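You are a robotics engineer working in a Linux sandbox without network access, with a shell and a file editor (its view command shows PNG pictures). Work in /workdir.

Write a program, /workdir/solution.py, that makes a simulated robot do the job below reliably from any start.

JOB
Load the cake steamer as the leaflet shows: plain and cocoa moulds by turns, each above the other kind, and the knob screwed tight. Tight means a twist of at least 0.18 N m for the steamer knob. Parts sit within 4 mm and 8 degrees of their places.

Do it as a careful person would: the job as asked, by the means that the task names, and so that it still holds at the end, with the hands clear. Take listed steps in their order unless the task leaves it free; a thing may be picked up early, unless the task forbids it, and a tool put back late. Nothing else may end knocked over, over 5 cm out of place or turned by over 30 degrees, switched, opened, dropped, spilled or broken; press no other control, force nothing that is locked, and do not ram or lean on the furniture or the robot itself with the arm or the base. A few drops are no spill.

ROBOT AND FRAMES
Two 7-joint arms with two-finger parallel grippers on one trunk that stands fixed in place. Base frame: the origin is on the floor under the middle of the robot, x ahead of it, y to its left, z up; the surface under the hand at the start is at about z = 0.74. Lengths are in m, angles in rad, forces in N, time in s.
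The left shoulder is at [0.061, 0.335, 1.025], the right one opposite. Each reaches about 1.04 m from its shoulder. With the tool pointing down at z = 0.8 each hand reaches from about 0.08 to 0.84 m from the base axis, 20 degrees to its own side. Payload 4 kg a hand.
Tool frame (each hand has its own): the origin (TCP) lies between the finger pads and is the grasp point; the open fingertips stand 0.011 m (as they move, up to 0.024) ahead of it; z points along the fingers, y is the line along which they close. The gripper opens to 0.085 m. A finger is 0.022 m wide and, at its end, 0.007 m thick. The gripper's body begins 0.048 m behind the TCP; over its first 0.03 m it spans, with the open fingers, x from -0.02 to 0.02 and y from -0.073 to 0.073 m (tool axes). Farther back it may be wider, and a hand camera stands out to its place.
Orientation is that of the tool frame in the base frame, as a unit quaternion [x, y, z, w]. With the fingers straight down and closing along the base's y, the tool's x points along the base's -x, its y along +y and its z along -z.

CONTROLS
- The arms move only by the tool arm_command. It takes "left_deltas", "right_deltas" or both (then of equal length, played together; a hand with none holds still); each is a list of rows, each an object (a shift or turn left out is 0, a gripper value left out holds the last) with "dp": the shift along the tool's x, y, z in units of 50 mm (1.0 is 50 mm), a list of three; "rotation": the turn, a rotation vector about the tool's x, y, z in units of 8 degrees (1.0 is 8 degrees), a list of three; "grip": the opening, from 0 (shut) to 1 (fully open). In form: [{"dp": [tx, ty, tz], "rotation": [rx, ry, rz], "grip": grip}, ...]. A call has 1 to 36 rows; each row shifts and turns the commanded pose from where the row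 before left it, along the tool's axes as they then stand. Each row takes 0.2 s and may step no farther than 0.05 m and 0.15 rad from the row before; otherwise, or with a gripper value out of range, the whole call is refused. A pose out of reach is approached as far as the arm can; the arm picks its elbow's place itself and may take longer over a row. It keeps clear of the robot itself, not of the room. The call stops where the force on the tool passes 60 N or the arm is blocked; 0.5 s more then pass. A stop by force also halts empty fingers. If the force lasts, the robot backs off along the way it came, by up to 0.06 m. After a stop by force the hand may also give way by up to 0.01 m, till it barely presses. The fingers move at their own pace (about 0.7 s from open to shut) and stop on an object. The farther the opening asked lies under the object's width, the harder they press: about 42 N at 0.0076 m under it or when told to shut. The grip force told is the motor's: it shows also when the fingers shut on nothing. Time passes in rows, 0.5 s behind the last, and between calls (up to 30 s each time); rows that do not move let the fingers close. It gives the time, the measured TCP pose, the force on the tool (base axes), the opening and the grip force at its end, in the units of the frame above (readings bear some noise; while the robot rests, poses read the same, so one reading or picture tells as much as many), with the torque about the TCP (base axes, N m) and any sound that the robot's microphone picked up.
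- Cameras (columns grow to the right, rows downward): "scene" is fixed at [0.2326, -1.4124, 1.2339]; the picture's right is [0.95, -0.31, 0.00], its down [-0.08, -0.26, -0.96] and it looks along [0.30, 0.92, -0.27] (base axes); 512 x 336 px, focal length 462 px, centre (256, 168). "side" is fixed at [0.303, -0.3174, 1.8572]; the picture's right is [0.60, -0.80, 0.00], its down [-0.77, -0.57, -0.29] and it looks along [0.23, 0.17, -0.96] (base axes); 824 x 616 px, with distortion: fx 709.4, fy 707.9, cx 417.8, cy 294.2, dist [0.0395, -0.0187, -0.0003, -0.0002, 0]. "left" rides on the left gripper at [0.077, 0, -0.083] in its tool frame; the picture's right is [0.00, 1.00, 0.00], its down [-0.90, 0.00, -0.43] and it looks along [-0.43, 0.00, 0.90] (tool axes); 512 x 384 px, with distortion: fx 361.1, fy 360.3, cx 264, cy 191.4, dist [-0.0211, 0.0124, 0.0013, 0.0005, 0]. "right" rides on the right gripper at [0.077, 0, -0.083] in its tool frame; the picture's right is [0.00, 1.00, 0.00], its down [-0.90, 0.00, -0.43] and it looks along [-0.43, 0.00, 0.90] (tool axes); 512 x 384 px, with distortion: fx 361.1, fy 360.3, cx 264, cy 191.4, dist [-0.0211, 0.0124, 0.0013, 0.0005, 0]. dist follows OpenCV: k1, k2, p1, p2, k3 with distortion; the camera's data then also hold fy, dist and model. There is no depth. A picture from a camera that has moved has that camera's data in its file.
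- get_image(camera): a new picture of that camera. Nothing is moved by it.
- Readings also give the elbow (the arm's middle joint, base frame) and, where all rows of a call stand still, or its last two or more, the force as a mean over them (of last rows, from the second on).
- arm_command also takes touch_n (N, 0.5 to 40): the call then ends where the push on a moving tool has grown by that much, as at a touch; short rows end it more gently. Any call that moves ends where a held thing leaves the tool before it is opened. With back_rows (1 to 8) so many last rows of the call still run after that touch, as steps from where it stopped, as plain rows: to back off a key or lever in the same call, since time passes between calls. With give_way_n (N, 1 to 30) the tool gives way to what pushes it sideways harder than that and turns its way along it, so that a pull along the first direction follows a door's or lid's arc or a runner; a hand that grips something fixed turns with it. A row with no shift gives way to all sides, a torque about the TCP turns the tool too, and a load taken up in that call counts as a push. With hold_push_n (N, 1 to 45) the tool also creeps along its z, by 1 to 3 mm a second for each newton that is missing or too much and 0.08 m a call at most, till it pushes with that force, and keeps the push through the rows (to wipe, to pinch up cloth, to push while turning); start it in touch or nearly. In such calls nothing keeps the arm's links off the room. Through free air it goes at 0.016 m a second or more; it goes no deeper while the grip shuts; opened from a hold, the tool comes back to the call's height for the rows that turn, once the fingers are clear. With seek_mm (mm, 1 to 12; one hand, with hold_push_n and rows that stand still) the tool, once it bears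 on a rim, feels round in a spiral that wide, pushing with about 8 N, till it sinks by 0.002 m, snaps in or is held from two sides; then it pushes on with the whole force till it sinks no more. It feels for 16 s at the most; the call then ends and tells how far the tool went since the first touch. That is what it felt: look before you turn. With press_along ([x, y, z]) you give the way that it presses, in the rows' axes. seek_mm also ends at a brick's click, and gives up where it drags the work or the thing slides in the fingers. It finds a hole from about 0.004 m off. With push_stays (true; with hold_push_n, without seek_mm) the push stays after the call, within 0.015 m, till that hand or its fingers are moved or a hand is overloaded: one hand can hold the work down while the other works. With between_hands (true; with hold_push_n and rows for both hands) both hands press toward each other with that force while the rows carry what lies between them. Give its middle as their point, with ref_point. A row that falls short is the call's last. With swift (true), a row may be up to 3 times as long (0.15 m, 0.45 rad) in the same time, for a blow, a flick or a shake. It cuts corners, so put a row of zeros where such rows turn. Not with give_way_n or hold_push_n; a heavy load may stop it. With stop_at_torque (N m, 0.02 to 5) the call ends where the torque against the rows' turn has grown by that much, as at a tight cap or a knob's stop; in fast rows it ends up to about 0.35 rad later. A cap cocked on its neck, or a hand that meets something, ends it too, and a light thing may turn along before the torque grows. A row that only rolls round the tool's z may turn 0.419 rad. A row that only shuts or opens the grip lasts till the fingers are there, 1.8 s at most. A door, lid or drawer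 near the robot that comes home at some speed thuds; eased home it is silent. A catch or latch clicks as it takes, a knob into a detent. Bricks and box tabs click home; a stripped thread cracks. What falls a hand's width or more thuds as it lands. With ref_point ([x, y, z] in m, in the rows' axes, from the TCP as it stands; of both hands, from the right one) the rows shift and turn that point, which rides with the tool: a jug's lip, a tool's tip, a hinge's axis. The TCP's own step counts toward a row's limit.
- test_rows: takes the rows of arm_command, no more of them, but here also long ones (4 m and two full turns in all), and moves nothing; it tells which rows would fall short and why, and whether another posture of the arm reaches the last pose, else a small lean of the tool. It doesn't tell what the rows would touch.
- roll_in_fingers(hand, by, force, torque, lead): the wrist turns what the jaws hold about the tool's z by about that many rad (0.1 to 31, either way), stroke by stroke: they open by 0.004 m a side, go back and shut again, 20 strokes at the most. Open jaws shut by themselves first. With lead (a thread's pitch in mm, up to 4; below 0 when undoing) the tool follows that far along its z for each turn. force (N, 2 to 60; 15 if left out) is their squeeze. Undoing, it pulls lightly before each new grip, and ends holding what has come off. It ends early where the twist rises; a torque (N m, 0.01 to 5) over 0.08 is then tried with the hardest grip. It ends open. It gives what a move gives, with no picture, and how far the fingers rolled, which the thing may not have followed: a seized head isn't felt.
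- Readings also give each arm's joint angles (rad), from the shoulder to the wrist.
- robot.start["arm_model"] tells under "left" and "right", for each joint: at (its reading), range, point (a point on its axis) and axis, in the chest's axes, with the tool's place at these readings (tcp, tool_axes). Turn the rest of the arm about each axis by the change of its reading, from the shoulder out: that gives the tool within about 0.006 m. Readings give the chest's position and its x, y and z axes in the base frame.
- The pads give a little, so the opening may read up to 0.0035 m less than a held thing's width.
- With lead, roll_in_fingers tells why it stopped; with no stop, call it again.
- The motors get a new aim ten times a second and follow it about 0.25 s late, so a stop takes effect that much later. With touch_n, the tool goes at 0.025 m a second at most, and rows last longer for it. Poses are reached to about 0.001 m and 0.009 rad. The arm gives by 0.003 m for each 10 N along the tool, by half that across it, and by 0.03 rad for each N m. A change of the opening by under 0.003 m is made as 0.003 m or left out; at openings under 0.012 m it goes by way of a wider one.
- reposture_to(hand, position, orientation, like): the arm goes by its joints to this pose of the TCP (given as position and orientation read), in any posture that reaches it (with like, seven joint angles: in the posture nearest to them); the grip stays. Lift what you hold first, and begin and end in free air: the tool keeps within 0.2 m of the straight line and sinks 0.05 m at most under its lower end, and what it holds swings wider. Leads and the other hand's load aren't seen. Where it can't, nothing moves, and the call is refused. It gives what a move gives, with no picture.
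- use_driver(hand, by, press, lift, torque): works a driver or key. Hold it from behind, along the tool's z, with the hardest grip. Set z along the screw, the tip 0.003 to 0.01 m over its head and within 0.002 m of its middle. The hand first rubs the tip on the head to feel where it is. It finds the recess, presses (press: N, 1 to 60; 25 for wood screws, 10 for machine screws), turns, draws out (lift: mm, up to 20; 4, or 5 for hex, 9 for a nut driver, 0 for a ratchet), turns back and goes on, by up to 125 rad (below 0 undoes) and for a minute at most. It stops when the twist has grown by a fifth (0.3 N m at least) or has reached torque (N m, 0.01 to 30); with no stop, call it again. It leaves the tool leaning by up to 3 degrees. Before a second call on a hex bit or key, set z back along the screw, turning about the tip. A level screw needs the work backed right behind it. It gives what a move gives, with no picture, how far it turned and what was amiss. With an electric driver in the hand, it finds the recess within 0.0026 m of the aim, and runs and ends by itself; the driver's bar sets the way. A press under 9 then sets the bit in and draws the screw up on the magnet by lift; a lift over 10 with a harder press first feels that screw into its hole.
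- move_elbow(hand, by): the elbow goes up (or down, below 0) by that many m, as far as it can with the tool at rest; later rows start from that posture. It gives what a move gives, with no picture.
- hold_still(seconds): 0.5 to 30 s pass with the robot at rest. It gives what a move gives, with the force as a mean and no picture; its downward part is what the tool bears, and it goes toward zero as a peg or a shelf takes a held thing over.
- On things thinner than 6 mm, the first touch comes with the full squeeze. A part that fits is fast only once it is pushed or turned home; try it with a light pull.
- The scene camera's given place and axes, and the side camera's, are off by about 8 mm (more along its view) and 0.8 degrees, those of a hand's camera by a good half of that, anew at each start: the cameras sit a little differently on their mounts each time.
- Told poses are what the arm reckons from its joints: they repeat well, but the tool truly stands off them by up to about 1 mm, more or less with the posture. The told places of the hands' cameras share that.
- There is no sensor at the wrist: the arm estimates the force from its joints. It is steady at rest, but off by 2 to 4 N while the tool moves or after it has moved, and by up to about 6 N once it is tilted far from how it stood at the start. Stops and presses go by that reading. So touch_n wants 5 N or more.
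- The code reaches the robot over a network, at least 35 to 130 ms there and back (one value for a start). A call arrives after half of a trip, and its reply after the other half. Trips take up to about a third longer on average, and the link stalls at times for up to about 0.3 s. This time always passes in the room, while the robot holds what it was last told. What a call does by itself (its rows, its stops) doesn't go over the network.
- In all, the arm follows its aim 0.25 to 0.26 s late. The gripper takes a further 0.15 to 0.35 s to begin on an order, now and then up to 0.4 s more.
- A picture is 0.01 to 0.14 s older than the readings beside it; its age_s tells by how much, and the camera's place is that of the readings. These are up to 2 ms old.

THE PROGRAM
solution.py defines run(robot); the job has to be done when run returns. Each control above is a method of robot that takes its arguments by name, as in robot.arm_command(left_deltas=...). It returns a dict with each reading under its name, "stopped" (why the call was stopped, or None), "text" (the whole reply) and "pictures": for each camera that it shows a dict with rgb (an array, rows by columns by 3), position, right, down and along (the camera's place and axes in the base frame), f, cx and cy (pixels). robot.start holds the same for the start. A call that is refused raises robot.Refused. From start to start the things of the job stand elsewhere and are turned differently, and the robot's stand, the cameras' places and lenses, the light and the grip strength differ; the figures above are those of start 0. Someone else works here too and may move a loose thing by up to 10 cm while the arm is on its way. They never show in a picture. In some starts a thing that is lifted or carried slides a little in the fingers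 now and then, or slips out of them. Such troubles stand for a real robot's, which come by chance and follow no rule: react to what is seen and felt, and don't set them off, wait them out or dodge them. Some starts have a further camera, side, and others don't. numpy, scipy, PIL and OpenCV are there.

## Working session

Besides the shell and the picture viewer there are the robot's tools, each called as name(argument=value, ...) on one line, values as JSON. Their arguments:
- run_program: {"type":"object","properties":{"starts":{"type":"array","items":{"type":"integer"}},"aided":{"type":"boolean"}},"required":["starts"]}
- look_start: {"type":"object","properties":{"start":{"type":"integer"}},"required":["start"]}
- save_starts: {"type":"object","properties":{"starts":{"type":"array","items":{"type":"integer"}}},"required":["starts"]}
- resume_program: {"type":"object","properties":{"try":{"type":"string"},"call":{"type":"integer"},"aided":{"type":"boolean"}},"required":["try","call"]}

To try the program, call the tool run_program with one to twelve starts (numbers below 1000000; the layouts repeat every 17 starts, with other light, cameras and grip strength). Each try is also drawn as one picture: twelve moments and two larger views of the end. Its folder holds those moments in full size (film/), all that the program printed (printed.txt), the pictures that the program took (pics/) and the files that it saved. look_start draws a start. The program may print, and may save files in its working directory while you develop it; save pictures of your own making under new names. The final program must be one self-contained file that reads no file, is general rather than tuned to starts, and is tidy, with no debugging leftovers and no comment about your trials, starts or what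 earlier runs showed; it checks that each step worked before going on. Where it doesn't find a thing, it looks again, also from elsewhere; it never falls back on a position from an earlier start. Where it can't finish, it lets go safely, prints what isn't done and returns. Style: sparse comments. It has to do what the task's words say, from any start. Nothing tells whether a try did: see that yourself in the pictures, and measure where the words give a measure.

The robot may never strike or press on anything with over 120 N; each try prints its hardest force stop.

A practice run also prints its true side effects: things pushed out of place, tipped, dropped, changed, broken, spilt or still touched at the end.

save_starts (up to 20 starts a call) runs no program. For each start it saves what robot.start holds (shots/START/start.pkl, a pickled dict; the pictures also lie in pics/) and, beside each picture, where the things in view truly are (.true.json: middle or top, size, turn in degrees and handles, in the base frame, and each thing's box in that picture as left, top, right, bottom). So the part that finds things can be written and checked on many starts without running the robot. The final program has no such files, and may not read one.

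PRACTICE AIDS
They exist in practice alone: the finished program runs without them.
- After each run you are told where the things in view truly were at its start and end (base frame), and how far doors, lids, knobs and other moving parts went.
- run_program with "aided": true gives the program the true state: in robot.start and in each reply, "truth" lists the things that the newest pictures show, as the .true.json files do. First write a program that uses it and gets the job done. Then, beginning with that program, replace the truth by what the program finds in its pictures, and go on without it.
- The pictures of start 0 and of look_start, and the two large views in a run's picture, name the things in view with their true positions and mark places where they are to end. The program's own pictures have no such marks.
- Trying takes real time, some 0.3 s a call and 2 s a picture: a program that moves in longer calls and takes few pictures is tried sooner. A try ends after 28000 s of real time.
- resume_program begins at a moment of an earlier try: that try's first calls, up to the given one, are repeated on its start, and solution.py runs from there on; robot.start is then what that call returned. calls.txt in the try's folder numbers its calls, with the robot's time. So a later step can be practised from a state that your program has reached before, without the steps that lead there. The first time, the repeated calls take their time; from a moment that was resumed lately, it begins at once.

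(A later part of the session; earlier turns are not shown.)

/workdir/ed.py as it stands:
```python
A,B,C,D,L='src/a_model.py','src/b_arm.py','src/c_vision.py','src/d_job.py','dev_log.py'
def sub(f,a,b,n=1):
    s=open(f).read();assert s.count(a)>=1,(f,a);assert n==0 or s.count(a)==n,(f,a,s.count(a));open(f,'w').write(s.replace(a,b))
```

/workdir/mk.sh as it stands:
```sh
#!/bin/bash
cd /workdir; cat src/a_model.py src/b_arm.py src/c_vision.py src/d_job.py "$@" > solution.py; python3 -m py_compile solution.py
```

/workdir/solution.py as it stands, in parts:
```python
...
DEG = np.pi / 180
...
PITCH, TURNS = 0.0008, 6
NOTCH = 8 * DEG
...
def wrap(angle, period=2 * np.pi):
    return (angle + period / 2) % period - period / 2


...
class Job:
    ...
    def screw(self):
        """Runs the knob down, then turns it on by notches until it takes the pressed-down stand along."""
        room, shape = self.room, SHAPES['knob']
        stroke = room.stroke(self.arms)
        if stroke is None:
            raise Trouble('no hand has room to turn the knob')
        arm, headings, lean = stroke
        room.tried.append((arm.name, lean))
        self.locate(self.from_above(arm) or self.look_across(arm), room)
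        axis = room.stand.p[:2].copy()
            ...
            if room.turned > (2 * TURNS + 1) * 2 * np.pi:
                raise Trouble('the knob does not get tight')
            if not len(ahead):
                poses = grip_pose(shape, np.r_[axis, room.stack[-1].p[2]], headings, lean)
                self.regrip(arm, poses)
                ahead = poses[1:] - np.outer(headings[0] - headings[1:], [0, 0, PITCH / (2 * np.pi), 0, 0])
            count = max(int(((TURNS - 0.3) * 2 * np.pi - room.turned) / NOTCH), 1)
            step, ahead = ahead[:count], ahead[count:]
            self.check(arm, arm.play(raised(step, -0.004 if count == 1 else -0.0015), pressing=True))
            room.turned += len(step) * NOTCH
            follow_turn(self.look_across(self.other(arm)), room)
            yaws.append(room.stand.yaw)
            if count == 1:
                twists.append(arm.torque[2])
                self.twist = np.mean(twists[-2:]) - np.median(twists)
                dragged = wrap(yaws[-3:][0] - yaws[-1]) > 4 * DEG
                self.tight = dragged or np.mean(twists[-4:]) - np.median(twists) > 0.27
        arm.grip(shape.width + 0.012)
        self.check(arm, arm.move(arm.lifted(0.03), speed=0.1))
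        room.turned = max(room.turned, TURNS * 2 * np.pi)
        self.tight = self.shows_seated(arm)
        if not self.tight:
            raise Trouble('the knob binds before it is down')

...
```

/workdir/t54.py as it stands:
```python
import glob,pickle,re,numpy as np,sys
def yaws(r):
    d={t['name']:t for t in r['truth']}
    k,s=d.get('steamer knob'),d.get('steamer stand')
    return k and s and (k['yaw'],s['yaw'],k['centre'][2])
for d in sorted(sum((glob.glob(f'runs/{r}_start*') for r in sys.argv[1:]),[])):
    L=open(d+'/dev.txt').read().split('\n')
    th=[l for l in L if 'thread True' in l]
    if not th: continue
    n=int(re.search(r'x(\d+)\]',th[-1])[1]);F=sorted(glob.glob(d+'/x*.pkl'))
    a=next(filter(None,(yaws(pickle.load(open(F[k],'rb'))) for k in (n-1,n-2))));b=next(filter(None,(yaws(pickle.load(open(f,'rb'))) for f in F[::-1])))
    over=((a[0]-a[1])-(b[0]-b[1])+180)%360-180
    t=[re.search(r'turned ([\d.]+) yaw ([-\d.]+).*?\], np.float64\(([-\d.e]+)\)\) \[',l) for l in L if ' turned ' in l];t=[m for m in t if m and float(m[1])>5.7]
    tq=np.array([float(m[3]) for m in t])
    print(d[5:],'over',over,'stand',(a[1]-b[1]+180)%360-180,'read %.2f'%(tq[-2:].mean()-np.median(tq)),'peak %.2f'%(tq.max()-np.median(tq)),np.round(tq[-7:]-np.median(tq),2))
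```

View /workdir/o.png

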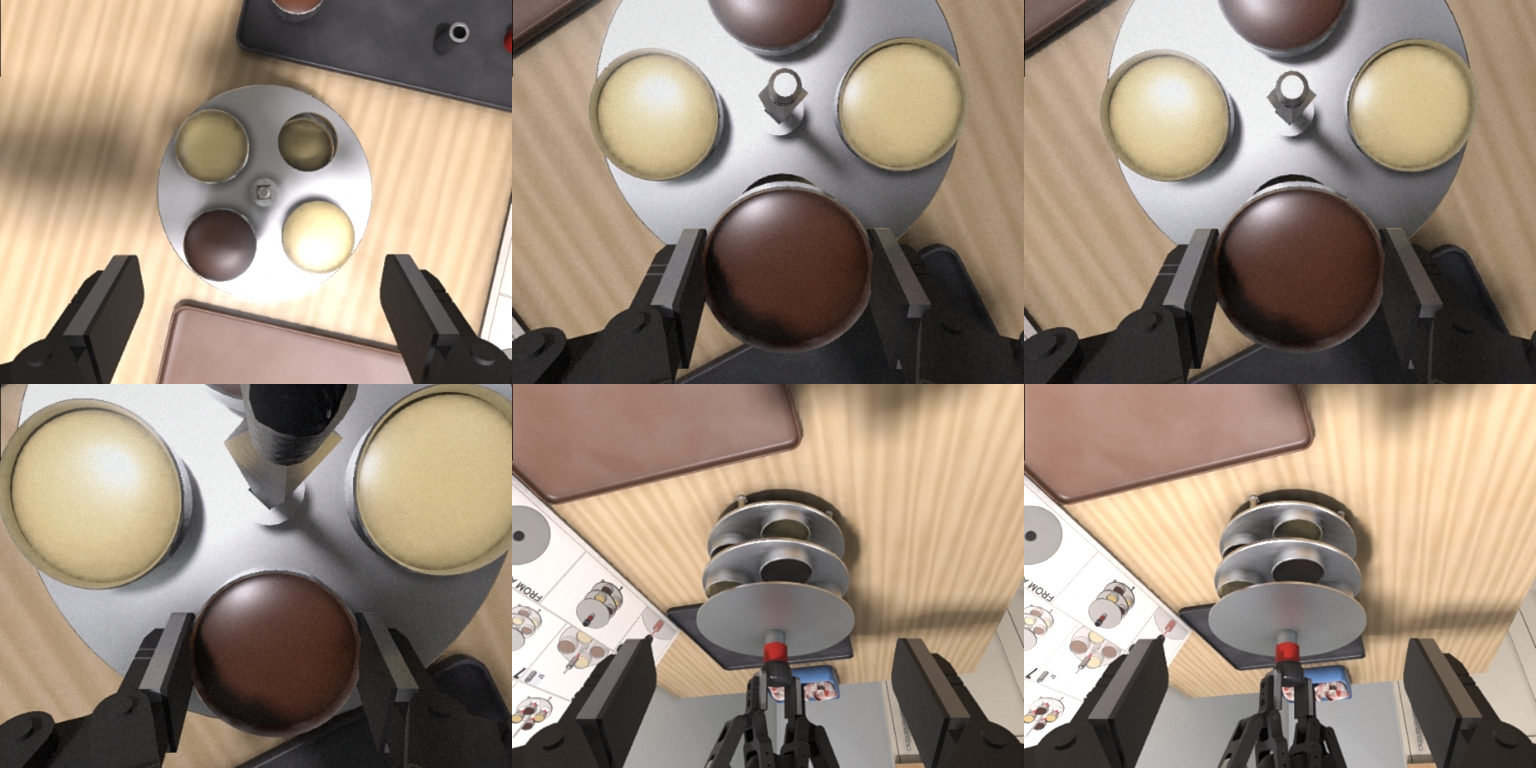

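```bash
cd /workdir && for r in 025_start10 026_start103 026_start104 025_start11; do echo $r; grep -E "== 13|thread" runs/$r/dev.txt | cut -c1-200; grep " turned " runs/$r/dev.txt | tail -13 | sed -E 's/np.float64//g; s/stand err.*tilt 0.0\/0//' | cut -c1-200; done; diff <(sed -n '/def screw/,/def work/p' runs/025_start10/solution.py) <(sed -n '/def screw/,/def work/p' solution.py)
```

```text
025_start10
[410 t766 x121] == 13 knob right cost 1.75 lean 0 h -150->-150
[430 t798 x124]   thread True [(0.9566, 10.1), (0.9564, 8.1), (0.9564, -5.5), (0.9564, -1.0)]
[493 t968 x138]   turned 5.78 yaw -4.6  yaw -1.6 ((0.9529), [-1.0, 3.0, 7.0], (-0.09)) [(-93.0, [0.593, -0.168, 0.834]), (153.0, [0.593, -0.168, 0.927])]
[495 t970 x139]   turned 5.80 yaw -4.2  yaw -1.2 ((0.9529), [-2.0, 1.0, 6.0], (-0.08)) [(-93.0, [0.593, -0.168, 0.834]), (145.0, [0.593, -0.168, 0.927])]
[497 t971 x140]   turned 5.82 yaw -4.0  yaw -1.0 ((0.9529), [-2.0, 3.0, 7.0], (0.05)) [(-93.0, [0.593, -0.168, 0.834]), (137.0, [0.593, -0.168, 0.927])]
[503 t985 x141]   turned 5.84 yaw -4.7  yaw -1.7 ((0.9525), [-1.0, 2.0, 10.0], (-0.15)) [(-93.0, [0.593, -0.168, 0.834]), (128.0, [0.593, -0.168, 0.927])]
[505 t986 x142]   turned 5.87 yaw -4.1  yaw -1.1 ((0.9524), [-2.0, 0.0, 8.0], (-0.05)) [(-93.0, [0.593, -0.168, 0.834]), (121.0, [0.593, -0.168, 0.927])]
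[507 t988 x143]   turned 5.89 yaw -4.1  yaw -1.1 ((0.9524), [-1.0, 2.0, 8.0], (0.03)) [(-93.0, [0.593, -0.168, 0.834]), (113.0, [0.593, -0.168, 0.927])]
[509 t990 x144]   turned 5.91 yaw -4.3  yaw -1.3 ((0.9523), [-2.0, 2.0, 9.0], (-0.06)) [(-93.0, [0.593, -0.168, 0.834]), (105.0, [0.593, -0.168, 0.927])]
[511 t992 x145]   turned 5.93 yaw -4.1  yaw -1.1 ((0.9523), [-3.0, 2.0, 7.0], (-0.16)) [(-93.0, [0.593, -0.168, 0.834]), (97.0, [0.593, -0.168, 0.927])]
[513 t993 x146]   turned 5.96 yaw -4.5  yaw -1.5 ((0.9522), [-4.0, 3.0, 9.0], (-0.07)) [(-93.0, [0.593, -0.168, 0.834]), (89.0, [0.593, -0.168, 0.927])]
[515 t995 x147]   turned 5.98 yaw -4.1  yaw -1.1 ((0.9522), [-0.0, 4.0, 9.0], (0.19)) [(-93.0, [0.593, -0.168, 0.834]), (81.0, [0.593, -0.168, 0.927])]
[517 t996 x148]   turned 6.00 yaw -4.2  yaw -1.2 ((0.9522), [-3.0, -0.0, 8.0], (0.21)) [(-93.0, [0.593, -0.168, 0.834]), (74.0, [0.593, -0.168, 0.927])]
[519 t998 x149]   turned 6.02 yaw -4.1  yaw -1.1 ((0.9522), [-3.0, 1.0, 8.0], (0.21)) [(-93.0, [0.593, -0.168, 0.834]), (67.0, [0.593, -0.168, 0.927])]
[521 t1000 x150]   turned 6.04 yaw -5.2  yaw -2.2 ((0.9521), [-4.0, 1.0, 6.0], (0.22)) [(-93.0, [0.593, -0.168, 0.834]), (59.0, [0.593, -0.168, 0.927])]
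026_start103
[403 t710 x120] == 13 knob left cost 0.25 lean -20 h 240->190
[423 t746 x123]   thread True [(0.959, 5.5), (0.959, 3.9), (0.959, -2.8), (0.959, 0.4)]
[519 t964 x146]   turned 5.84 yaw -5.9  yaw -0.9 ((0.9529), [-0.0, -2.0, 4.0], (-0.12)) [(85.0, [0.685, -0.037, 0.834]), (116.0, [0.685, -0.037, 0.927])]
[521 t965 x147]   turned 5.87 yaw -6.0  yaw -1.0 ((0.9529), [-0.0, -3.0, 5.0], (-0.04)) [(85.0, [0.685, -0.037, 0.834]), (108.0, [0.685, -0.037, 0.927])]
[523 t967 x148]   turned 5.89 yaw -5.6  yaw -0.6 ((0.9527), [-0.0, -2.0, 5.0], (0.02)) [(85.0, [0.685, -0.037, 0.834]), (100.0, [0.685, -0.037, 0.927])]
[525 t968 x149]   turned 5.91 yaw -5.8  yaw -0.8 ((0.9527), [-0.0, -1.0, 4.0], (-0.06)) [(85.0, [0.685, -0.037, 0.834]), (92.0, [0.685, -0.037, 0.927])]
[527 t970 x150]   turned 5.93 yaw -5.8  yaw -0.8 ((0.9527), [-0.0, -3.0, 6.0], (-0.11)) [(85.0, [0.685, -0.037, 0.834]), (84.0, [0.685, -0.037, 0.927])]
[529 t972 x151]   turned 5.96 yaw -6.3  yaw -1.3 ((0.9524), [3.0, -1.0, 3.0], (0.02)) [(85.0, [0.685, -0.037, 0.834]), (78.0, [0.685, -0.037, 0.927])]
[531 t973 x152]   turned 5.98 yaw -6.0  yaw -1.0 ((0.9524), [3.0, -0.0, 4.0], (0.2)) [(85.0, [0.685, -0.037, 0.834]), (70.0, [0.685, -0.037, 0.927])]
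[533 t975 x153]   turned 6.00 yaw -6.1  yaw -1.1 ((0.9523), [3.0, -1.0, 4.0], (0.27)) [(85.0, [0.685, -0.037, 0.834]), (62.0, [0.685, -0.037, 0.927])]
[535 t976 x154]   turned 6.02 yaw -5.6  yaw -0.6 ((0.9523), [2.0, -2.0, 3.0], (0.28)) [(85.0, [0.685, -0.037, 0.834]), (54.0, [0.685, -0.037, 0.927])]
[537 t978 x155]   turned 6.04 yaw -6.0  yaw -1.0 ((0.9525), [0.0, -2.0, 3.0], (0.13)) [(85.0, [0.685, -0.037, 0.834]), (50.0, [0.685, -0.037, 0.927])]
[539 t980 x156]   turned 6.07 yaw -5.9  yaw -0.9 ((0.9524), [0.0, -2.0, 4.0], (0.26)) [(85.0, [0.685, -0.037, 0.834]), (45.0, [0.685, -0.037, 0.927])]
[541 t981 x157]   turned 6.09 yaw -6.4  yaw -1.4 ((0.9523), [1.0, -3.0, 3.0], (0.37)) [(85.0, [0.684, -0.037, 0.834]), (39.0, [0.684, -0.037, 0.927])]
[543 t983 x158]   turned 6.11 yaw -11.9  yaw -0.9 ((0.9518), [-0.0, -2.0, 4.0], (0.43)) [(79.0, [0.684, -0.037, 0.834]), (33.0, [0.684, -0.037, 0.927])]
026_start104
[341 t602 x99] == 13 knob right cost 0.02 lean 0 h -130->-130
[361 t636 x102]   thread True [(0.9558, 5.8), (0.9555, 6.1), (0.9556, -5.7), (0.9555, -1.7)]
[461 t839 x133]   turned 6.16 yaw -10.7  yaw -1.7 ((0.9501), [4.0, 1.0, 4.0], (0.12)) [(81.0, [0.622, -0.063, 0.834]), (-113.0, [0.622, -0.063, 0.927])]
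[463 t840 x134]   turned 6.18 yaw -10.5  yaw -1.5 ((0.9498), [0.0, 0.0, 2.0], (0.15)) [(81.0, [0.622, -0.064, 0.834]), (-113.0, [0.622, -0.064, 0.927])]
[465 t842 x135]   turned 6.20 yaw -10.5  yaw -1.5 ((0.9491), [-0.0, 0.0, 2.0], (0.13)) [(81.0, [0.622, -0.064, 0.834]), (-113.0, [0.622, -0.064, 0.927])]
[467 t843 x136]   turned 6.22 yaw -10.8  yaw -1.8 ((0.9489), [0.0, 0.0, 3.0], (0.34)) [(81.0, [0.622, -0.064, 0.834]), (-113.0, [0.622, -0.064, 0.927])]
[469 t844 x137]   turned 6.24 yaw -10.6  yaw -1.6 ((0.9486), [-0.0, -1.0, 4.0], (0.46)) [(81.0, [0.622, -0.064, 0.834]), (-116.0, [0.622, -0.064, 0.927])]
[471 t846 x138]   turned 6.27 yaw -10.4  yaw -1.4 ((0.9484), [-1.0, 0.0, 3.0], (0.33)) [(81.0, [0.622, -0.064, 0.834]), (-116.0, [0.622, -0.064, 0.927])]
[473 t847 x139]   turned 6.29 yaw -10.0  yaw -1.0 ((0.9481), [-0.0, -1.0, 2.0], (0.12)) [(81.0, [0.622, -0.064, 0.834]), (-116.0, [0.622, -0.064, 0.927])]
[475 t849 x140]   turned 6.31 yaw -10.9  yaw -1.9 ((0.948), [2.0, -0.0, 2.0], (0.33)) [(81.0, [0.622, -0.064, 0.834]), (-116.0, [0.622, -0.064, 0.927])]
[477 t850 x141]   turned 6.33 yaw -11.0  yaw -1.0 ((0.948), [-1.0, 1.0, 1.0], (0.26)) [(80.0, [0.622, -0.064, 0.834]), (-117.0, [0.622, -0.064, 0.927])]
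[479 t852 x142]   turned 6.36 yaw -11.0  yaw -1.0 ((0.9479), [-1.0, -1.0, 1.0], (0.26)) [(80.0, [0.622, -0.064, 0.834]), (-117.0, [0.622, -0.064, 0.927])]
[481 t853 x143]   turned 6.38 yaw -11.2  yaw -1.2 ((0.9479), [0.0, -2.0, -1.0], (0.18)) [(80.0, [0.622, -0.064, 0.834]), (-117.0, [0.622, -0.064, 0.927])]
[483 t855 x144]   turned 6.40 yaw -10.9  yaw -0.9 ((0.9479), [1.0, -0.0, -0.0], (0.33)) [(80.0, [0.622, -0.064, 0.834]), (-117.0, [0.622, -0.064, 0.927])]
[485 t856 x145]   turned 6.42 yaw -16.2  yaw -0.2 ((0.9477), [0.0, 0.0, 1.0], (0.29)) [(74.0, [0.622, -0.064, 0.834]), (-123.0, [0.622, -0.064, 0.927])]
025_start11
[364 t637 x101] == 13 knob right cost 0.02 lean 0 h -130->-130
[385 t672 x104]   thread True [(0.9572, 6.7), (0.9571, 6.4), (0.9571, -5.7), (0.9571, -2.2)]
[449 t844 x119]   turned 5.80 yaw -2.0  yaw -1.0 ((0.9525), [1.0, 0.0, 7.0], (-0.03)) [(-91.0, [0.617, -0.009, 0.834]), (-19.0, [0.617, -0.009, 0.927])]
[451 t845 x120]   turned 5.82 yaw -2.1  yaw -1.1 ((0.9524), [-0.0, 1.0, 7.0], (0.06)) [(-91.0, [0.617, -0.009, 0.834]), (-28.0, [0.617, -0.009, 0.927])]
[457 t858 x121]   turned 5.84 yaw -2.0  yaw -1.0 ((0.9518), [2.0, 1.0, 4.0], (0.0)) [(-91.0, [0.617, -0.01, 0.834]), (-36.0, [0.617, -0.01, 0.927])]
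[459 t859 x122]   turned 5.87 yaw -2.2  yaw -1.2 ((0.9518), [1.0, 1.0, 3.0], (-0.1)) [(-91.0, [0.617, -0.01, 0.834]), (-44.0, [0.617, -0.01, 0.927])]
[461 t861 x123]   turned 5.89 yaw -1.9  yaw -0.9 ((0.9518), [2.0, -0.0, 4.0], (-0.08)) [(-91.0, [0.617, -0.01, 0.834]), (-52.0, [0.617, -0.01, 0.927])]
[463 t862 x124]   turned 5.91 yaw -2.2  yaw -1.2 ((0.9517), [1.0, 0.0, 6.0], (-0.24)) [(-91.0, [0.617, -0.01, 0.834]), (-60.0, [0.617, -0.01, 0.927])]
[465 t864 x125]   turned 5.93 yaw -2.1  yaw -1.1 ((0.9517), [-1.0, -0.0, 6.0], (-0.09)) [(-91.0, [0.617, -0.01, 0.834]), (-68.0, [0.617, -0.009, 0.927])]
[467 t865 x126]   turned 5.96 yaw -2.3  yaw -1.3 ((0.9517), [1.0, 0.0, 4.0], (0.03)) [(-91.0, [0.617, -0.01, 0.834]), (-76.0, [0.617, -0.009, 0.927])]
[469 t867 x127]   turned 5.98 yaw -1.6  yaw -0.6 ((0.9517), [2.0, 0.0, 5.0], (0.0)) [(-91.0, [0.617, -0.01, 0.834]), (-83.0, [0.617, -0.009, 0.927])]
[471 t868 x128]   turned 6.00 yaw -1.7  yaw -0.7 ((0.9516), [1.0, -1.0, 4.0], (0.23)) [(-91.0, [0.617, -0.009, 0.834]), (-91.0, [0.617, -0.009, 0.927])]
[473 t870 x129]   turned 6.02 yaw -1.8  yaw -0.8 ((0.9516), [0.0, 1.0, 4.0], (0.13)) [(-91.0, [0.617, -0.009, 0.834]), (-98.0, [0.617, -0.009, 0.927])]
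[475 t871 x130]   turned 6.04 yaw -1.9  yaw -0.9 ((0.9515), [0.0, 1.0, 6.0], (0.22)) [(-91.0, [0.617, -0.009, 0.834]), (-105.0, [0.617, -0.009, 0.927])]
[477 t873 x131]   turned 6.07 yaw -1.8  yaw -0.8 ((0.9514), [0.0, -0.0, 4.0], (0.43)) [(-91.0, [0.617, -0.009, 0.834]), (-111.0, [0.617, -0.009, 0.927])]
31a32
>                 self.twist = np.mean(twists[-2:]) - np.median(twists)
```

```bash
cd /workdir && python3 - <<'E'
from ed import *
sub(D,'''                dragged = wrap(yaws[-3:][0] - yaws[-1]) > 4 * DEG
                self.tight = dragged or np.mean(twists[-4:]) - np.median(twists) > 0.27
''','''                felt = wrap(yaws[-3:][0] - yaws[-1]) > 4 * DEG or np.mean(twists[-4:]) - np.median(twists) > 0.27
                # Joint friction can pass for a twist, so the count of turns has to agree.
                spun = wrap(yaws[-len(twists)] - yaws[-1])
                self.tight = felt and (room.turned - spun > TURNS * 2 * np.pi + 3.5 * NOTCH or spun > 12 * DEG)
''')
sub(D,"-0.004 if count == 1 else -0.0015","-0.0045 if count == 1 else -0.0015")
sub(D,'''"""Runs the knob down, then turns it on by notches until it takes the pressed-down stand along."""''','''"""Runs the knob down, then turns it on by notches until it resists or takes the pressed-down stand along."""''')
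E
./mk.sh; awk 'length>120' solution.py; ./mk.sh dev_log.py
```

```text
(no output)
```

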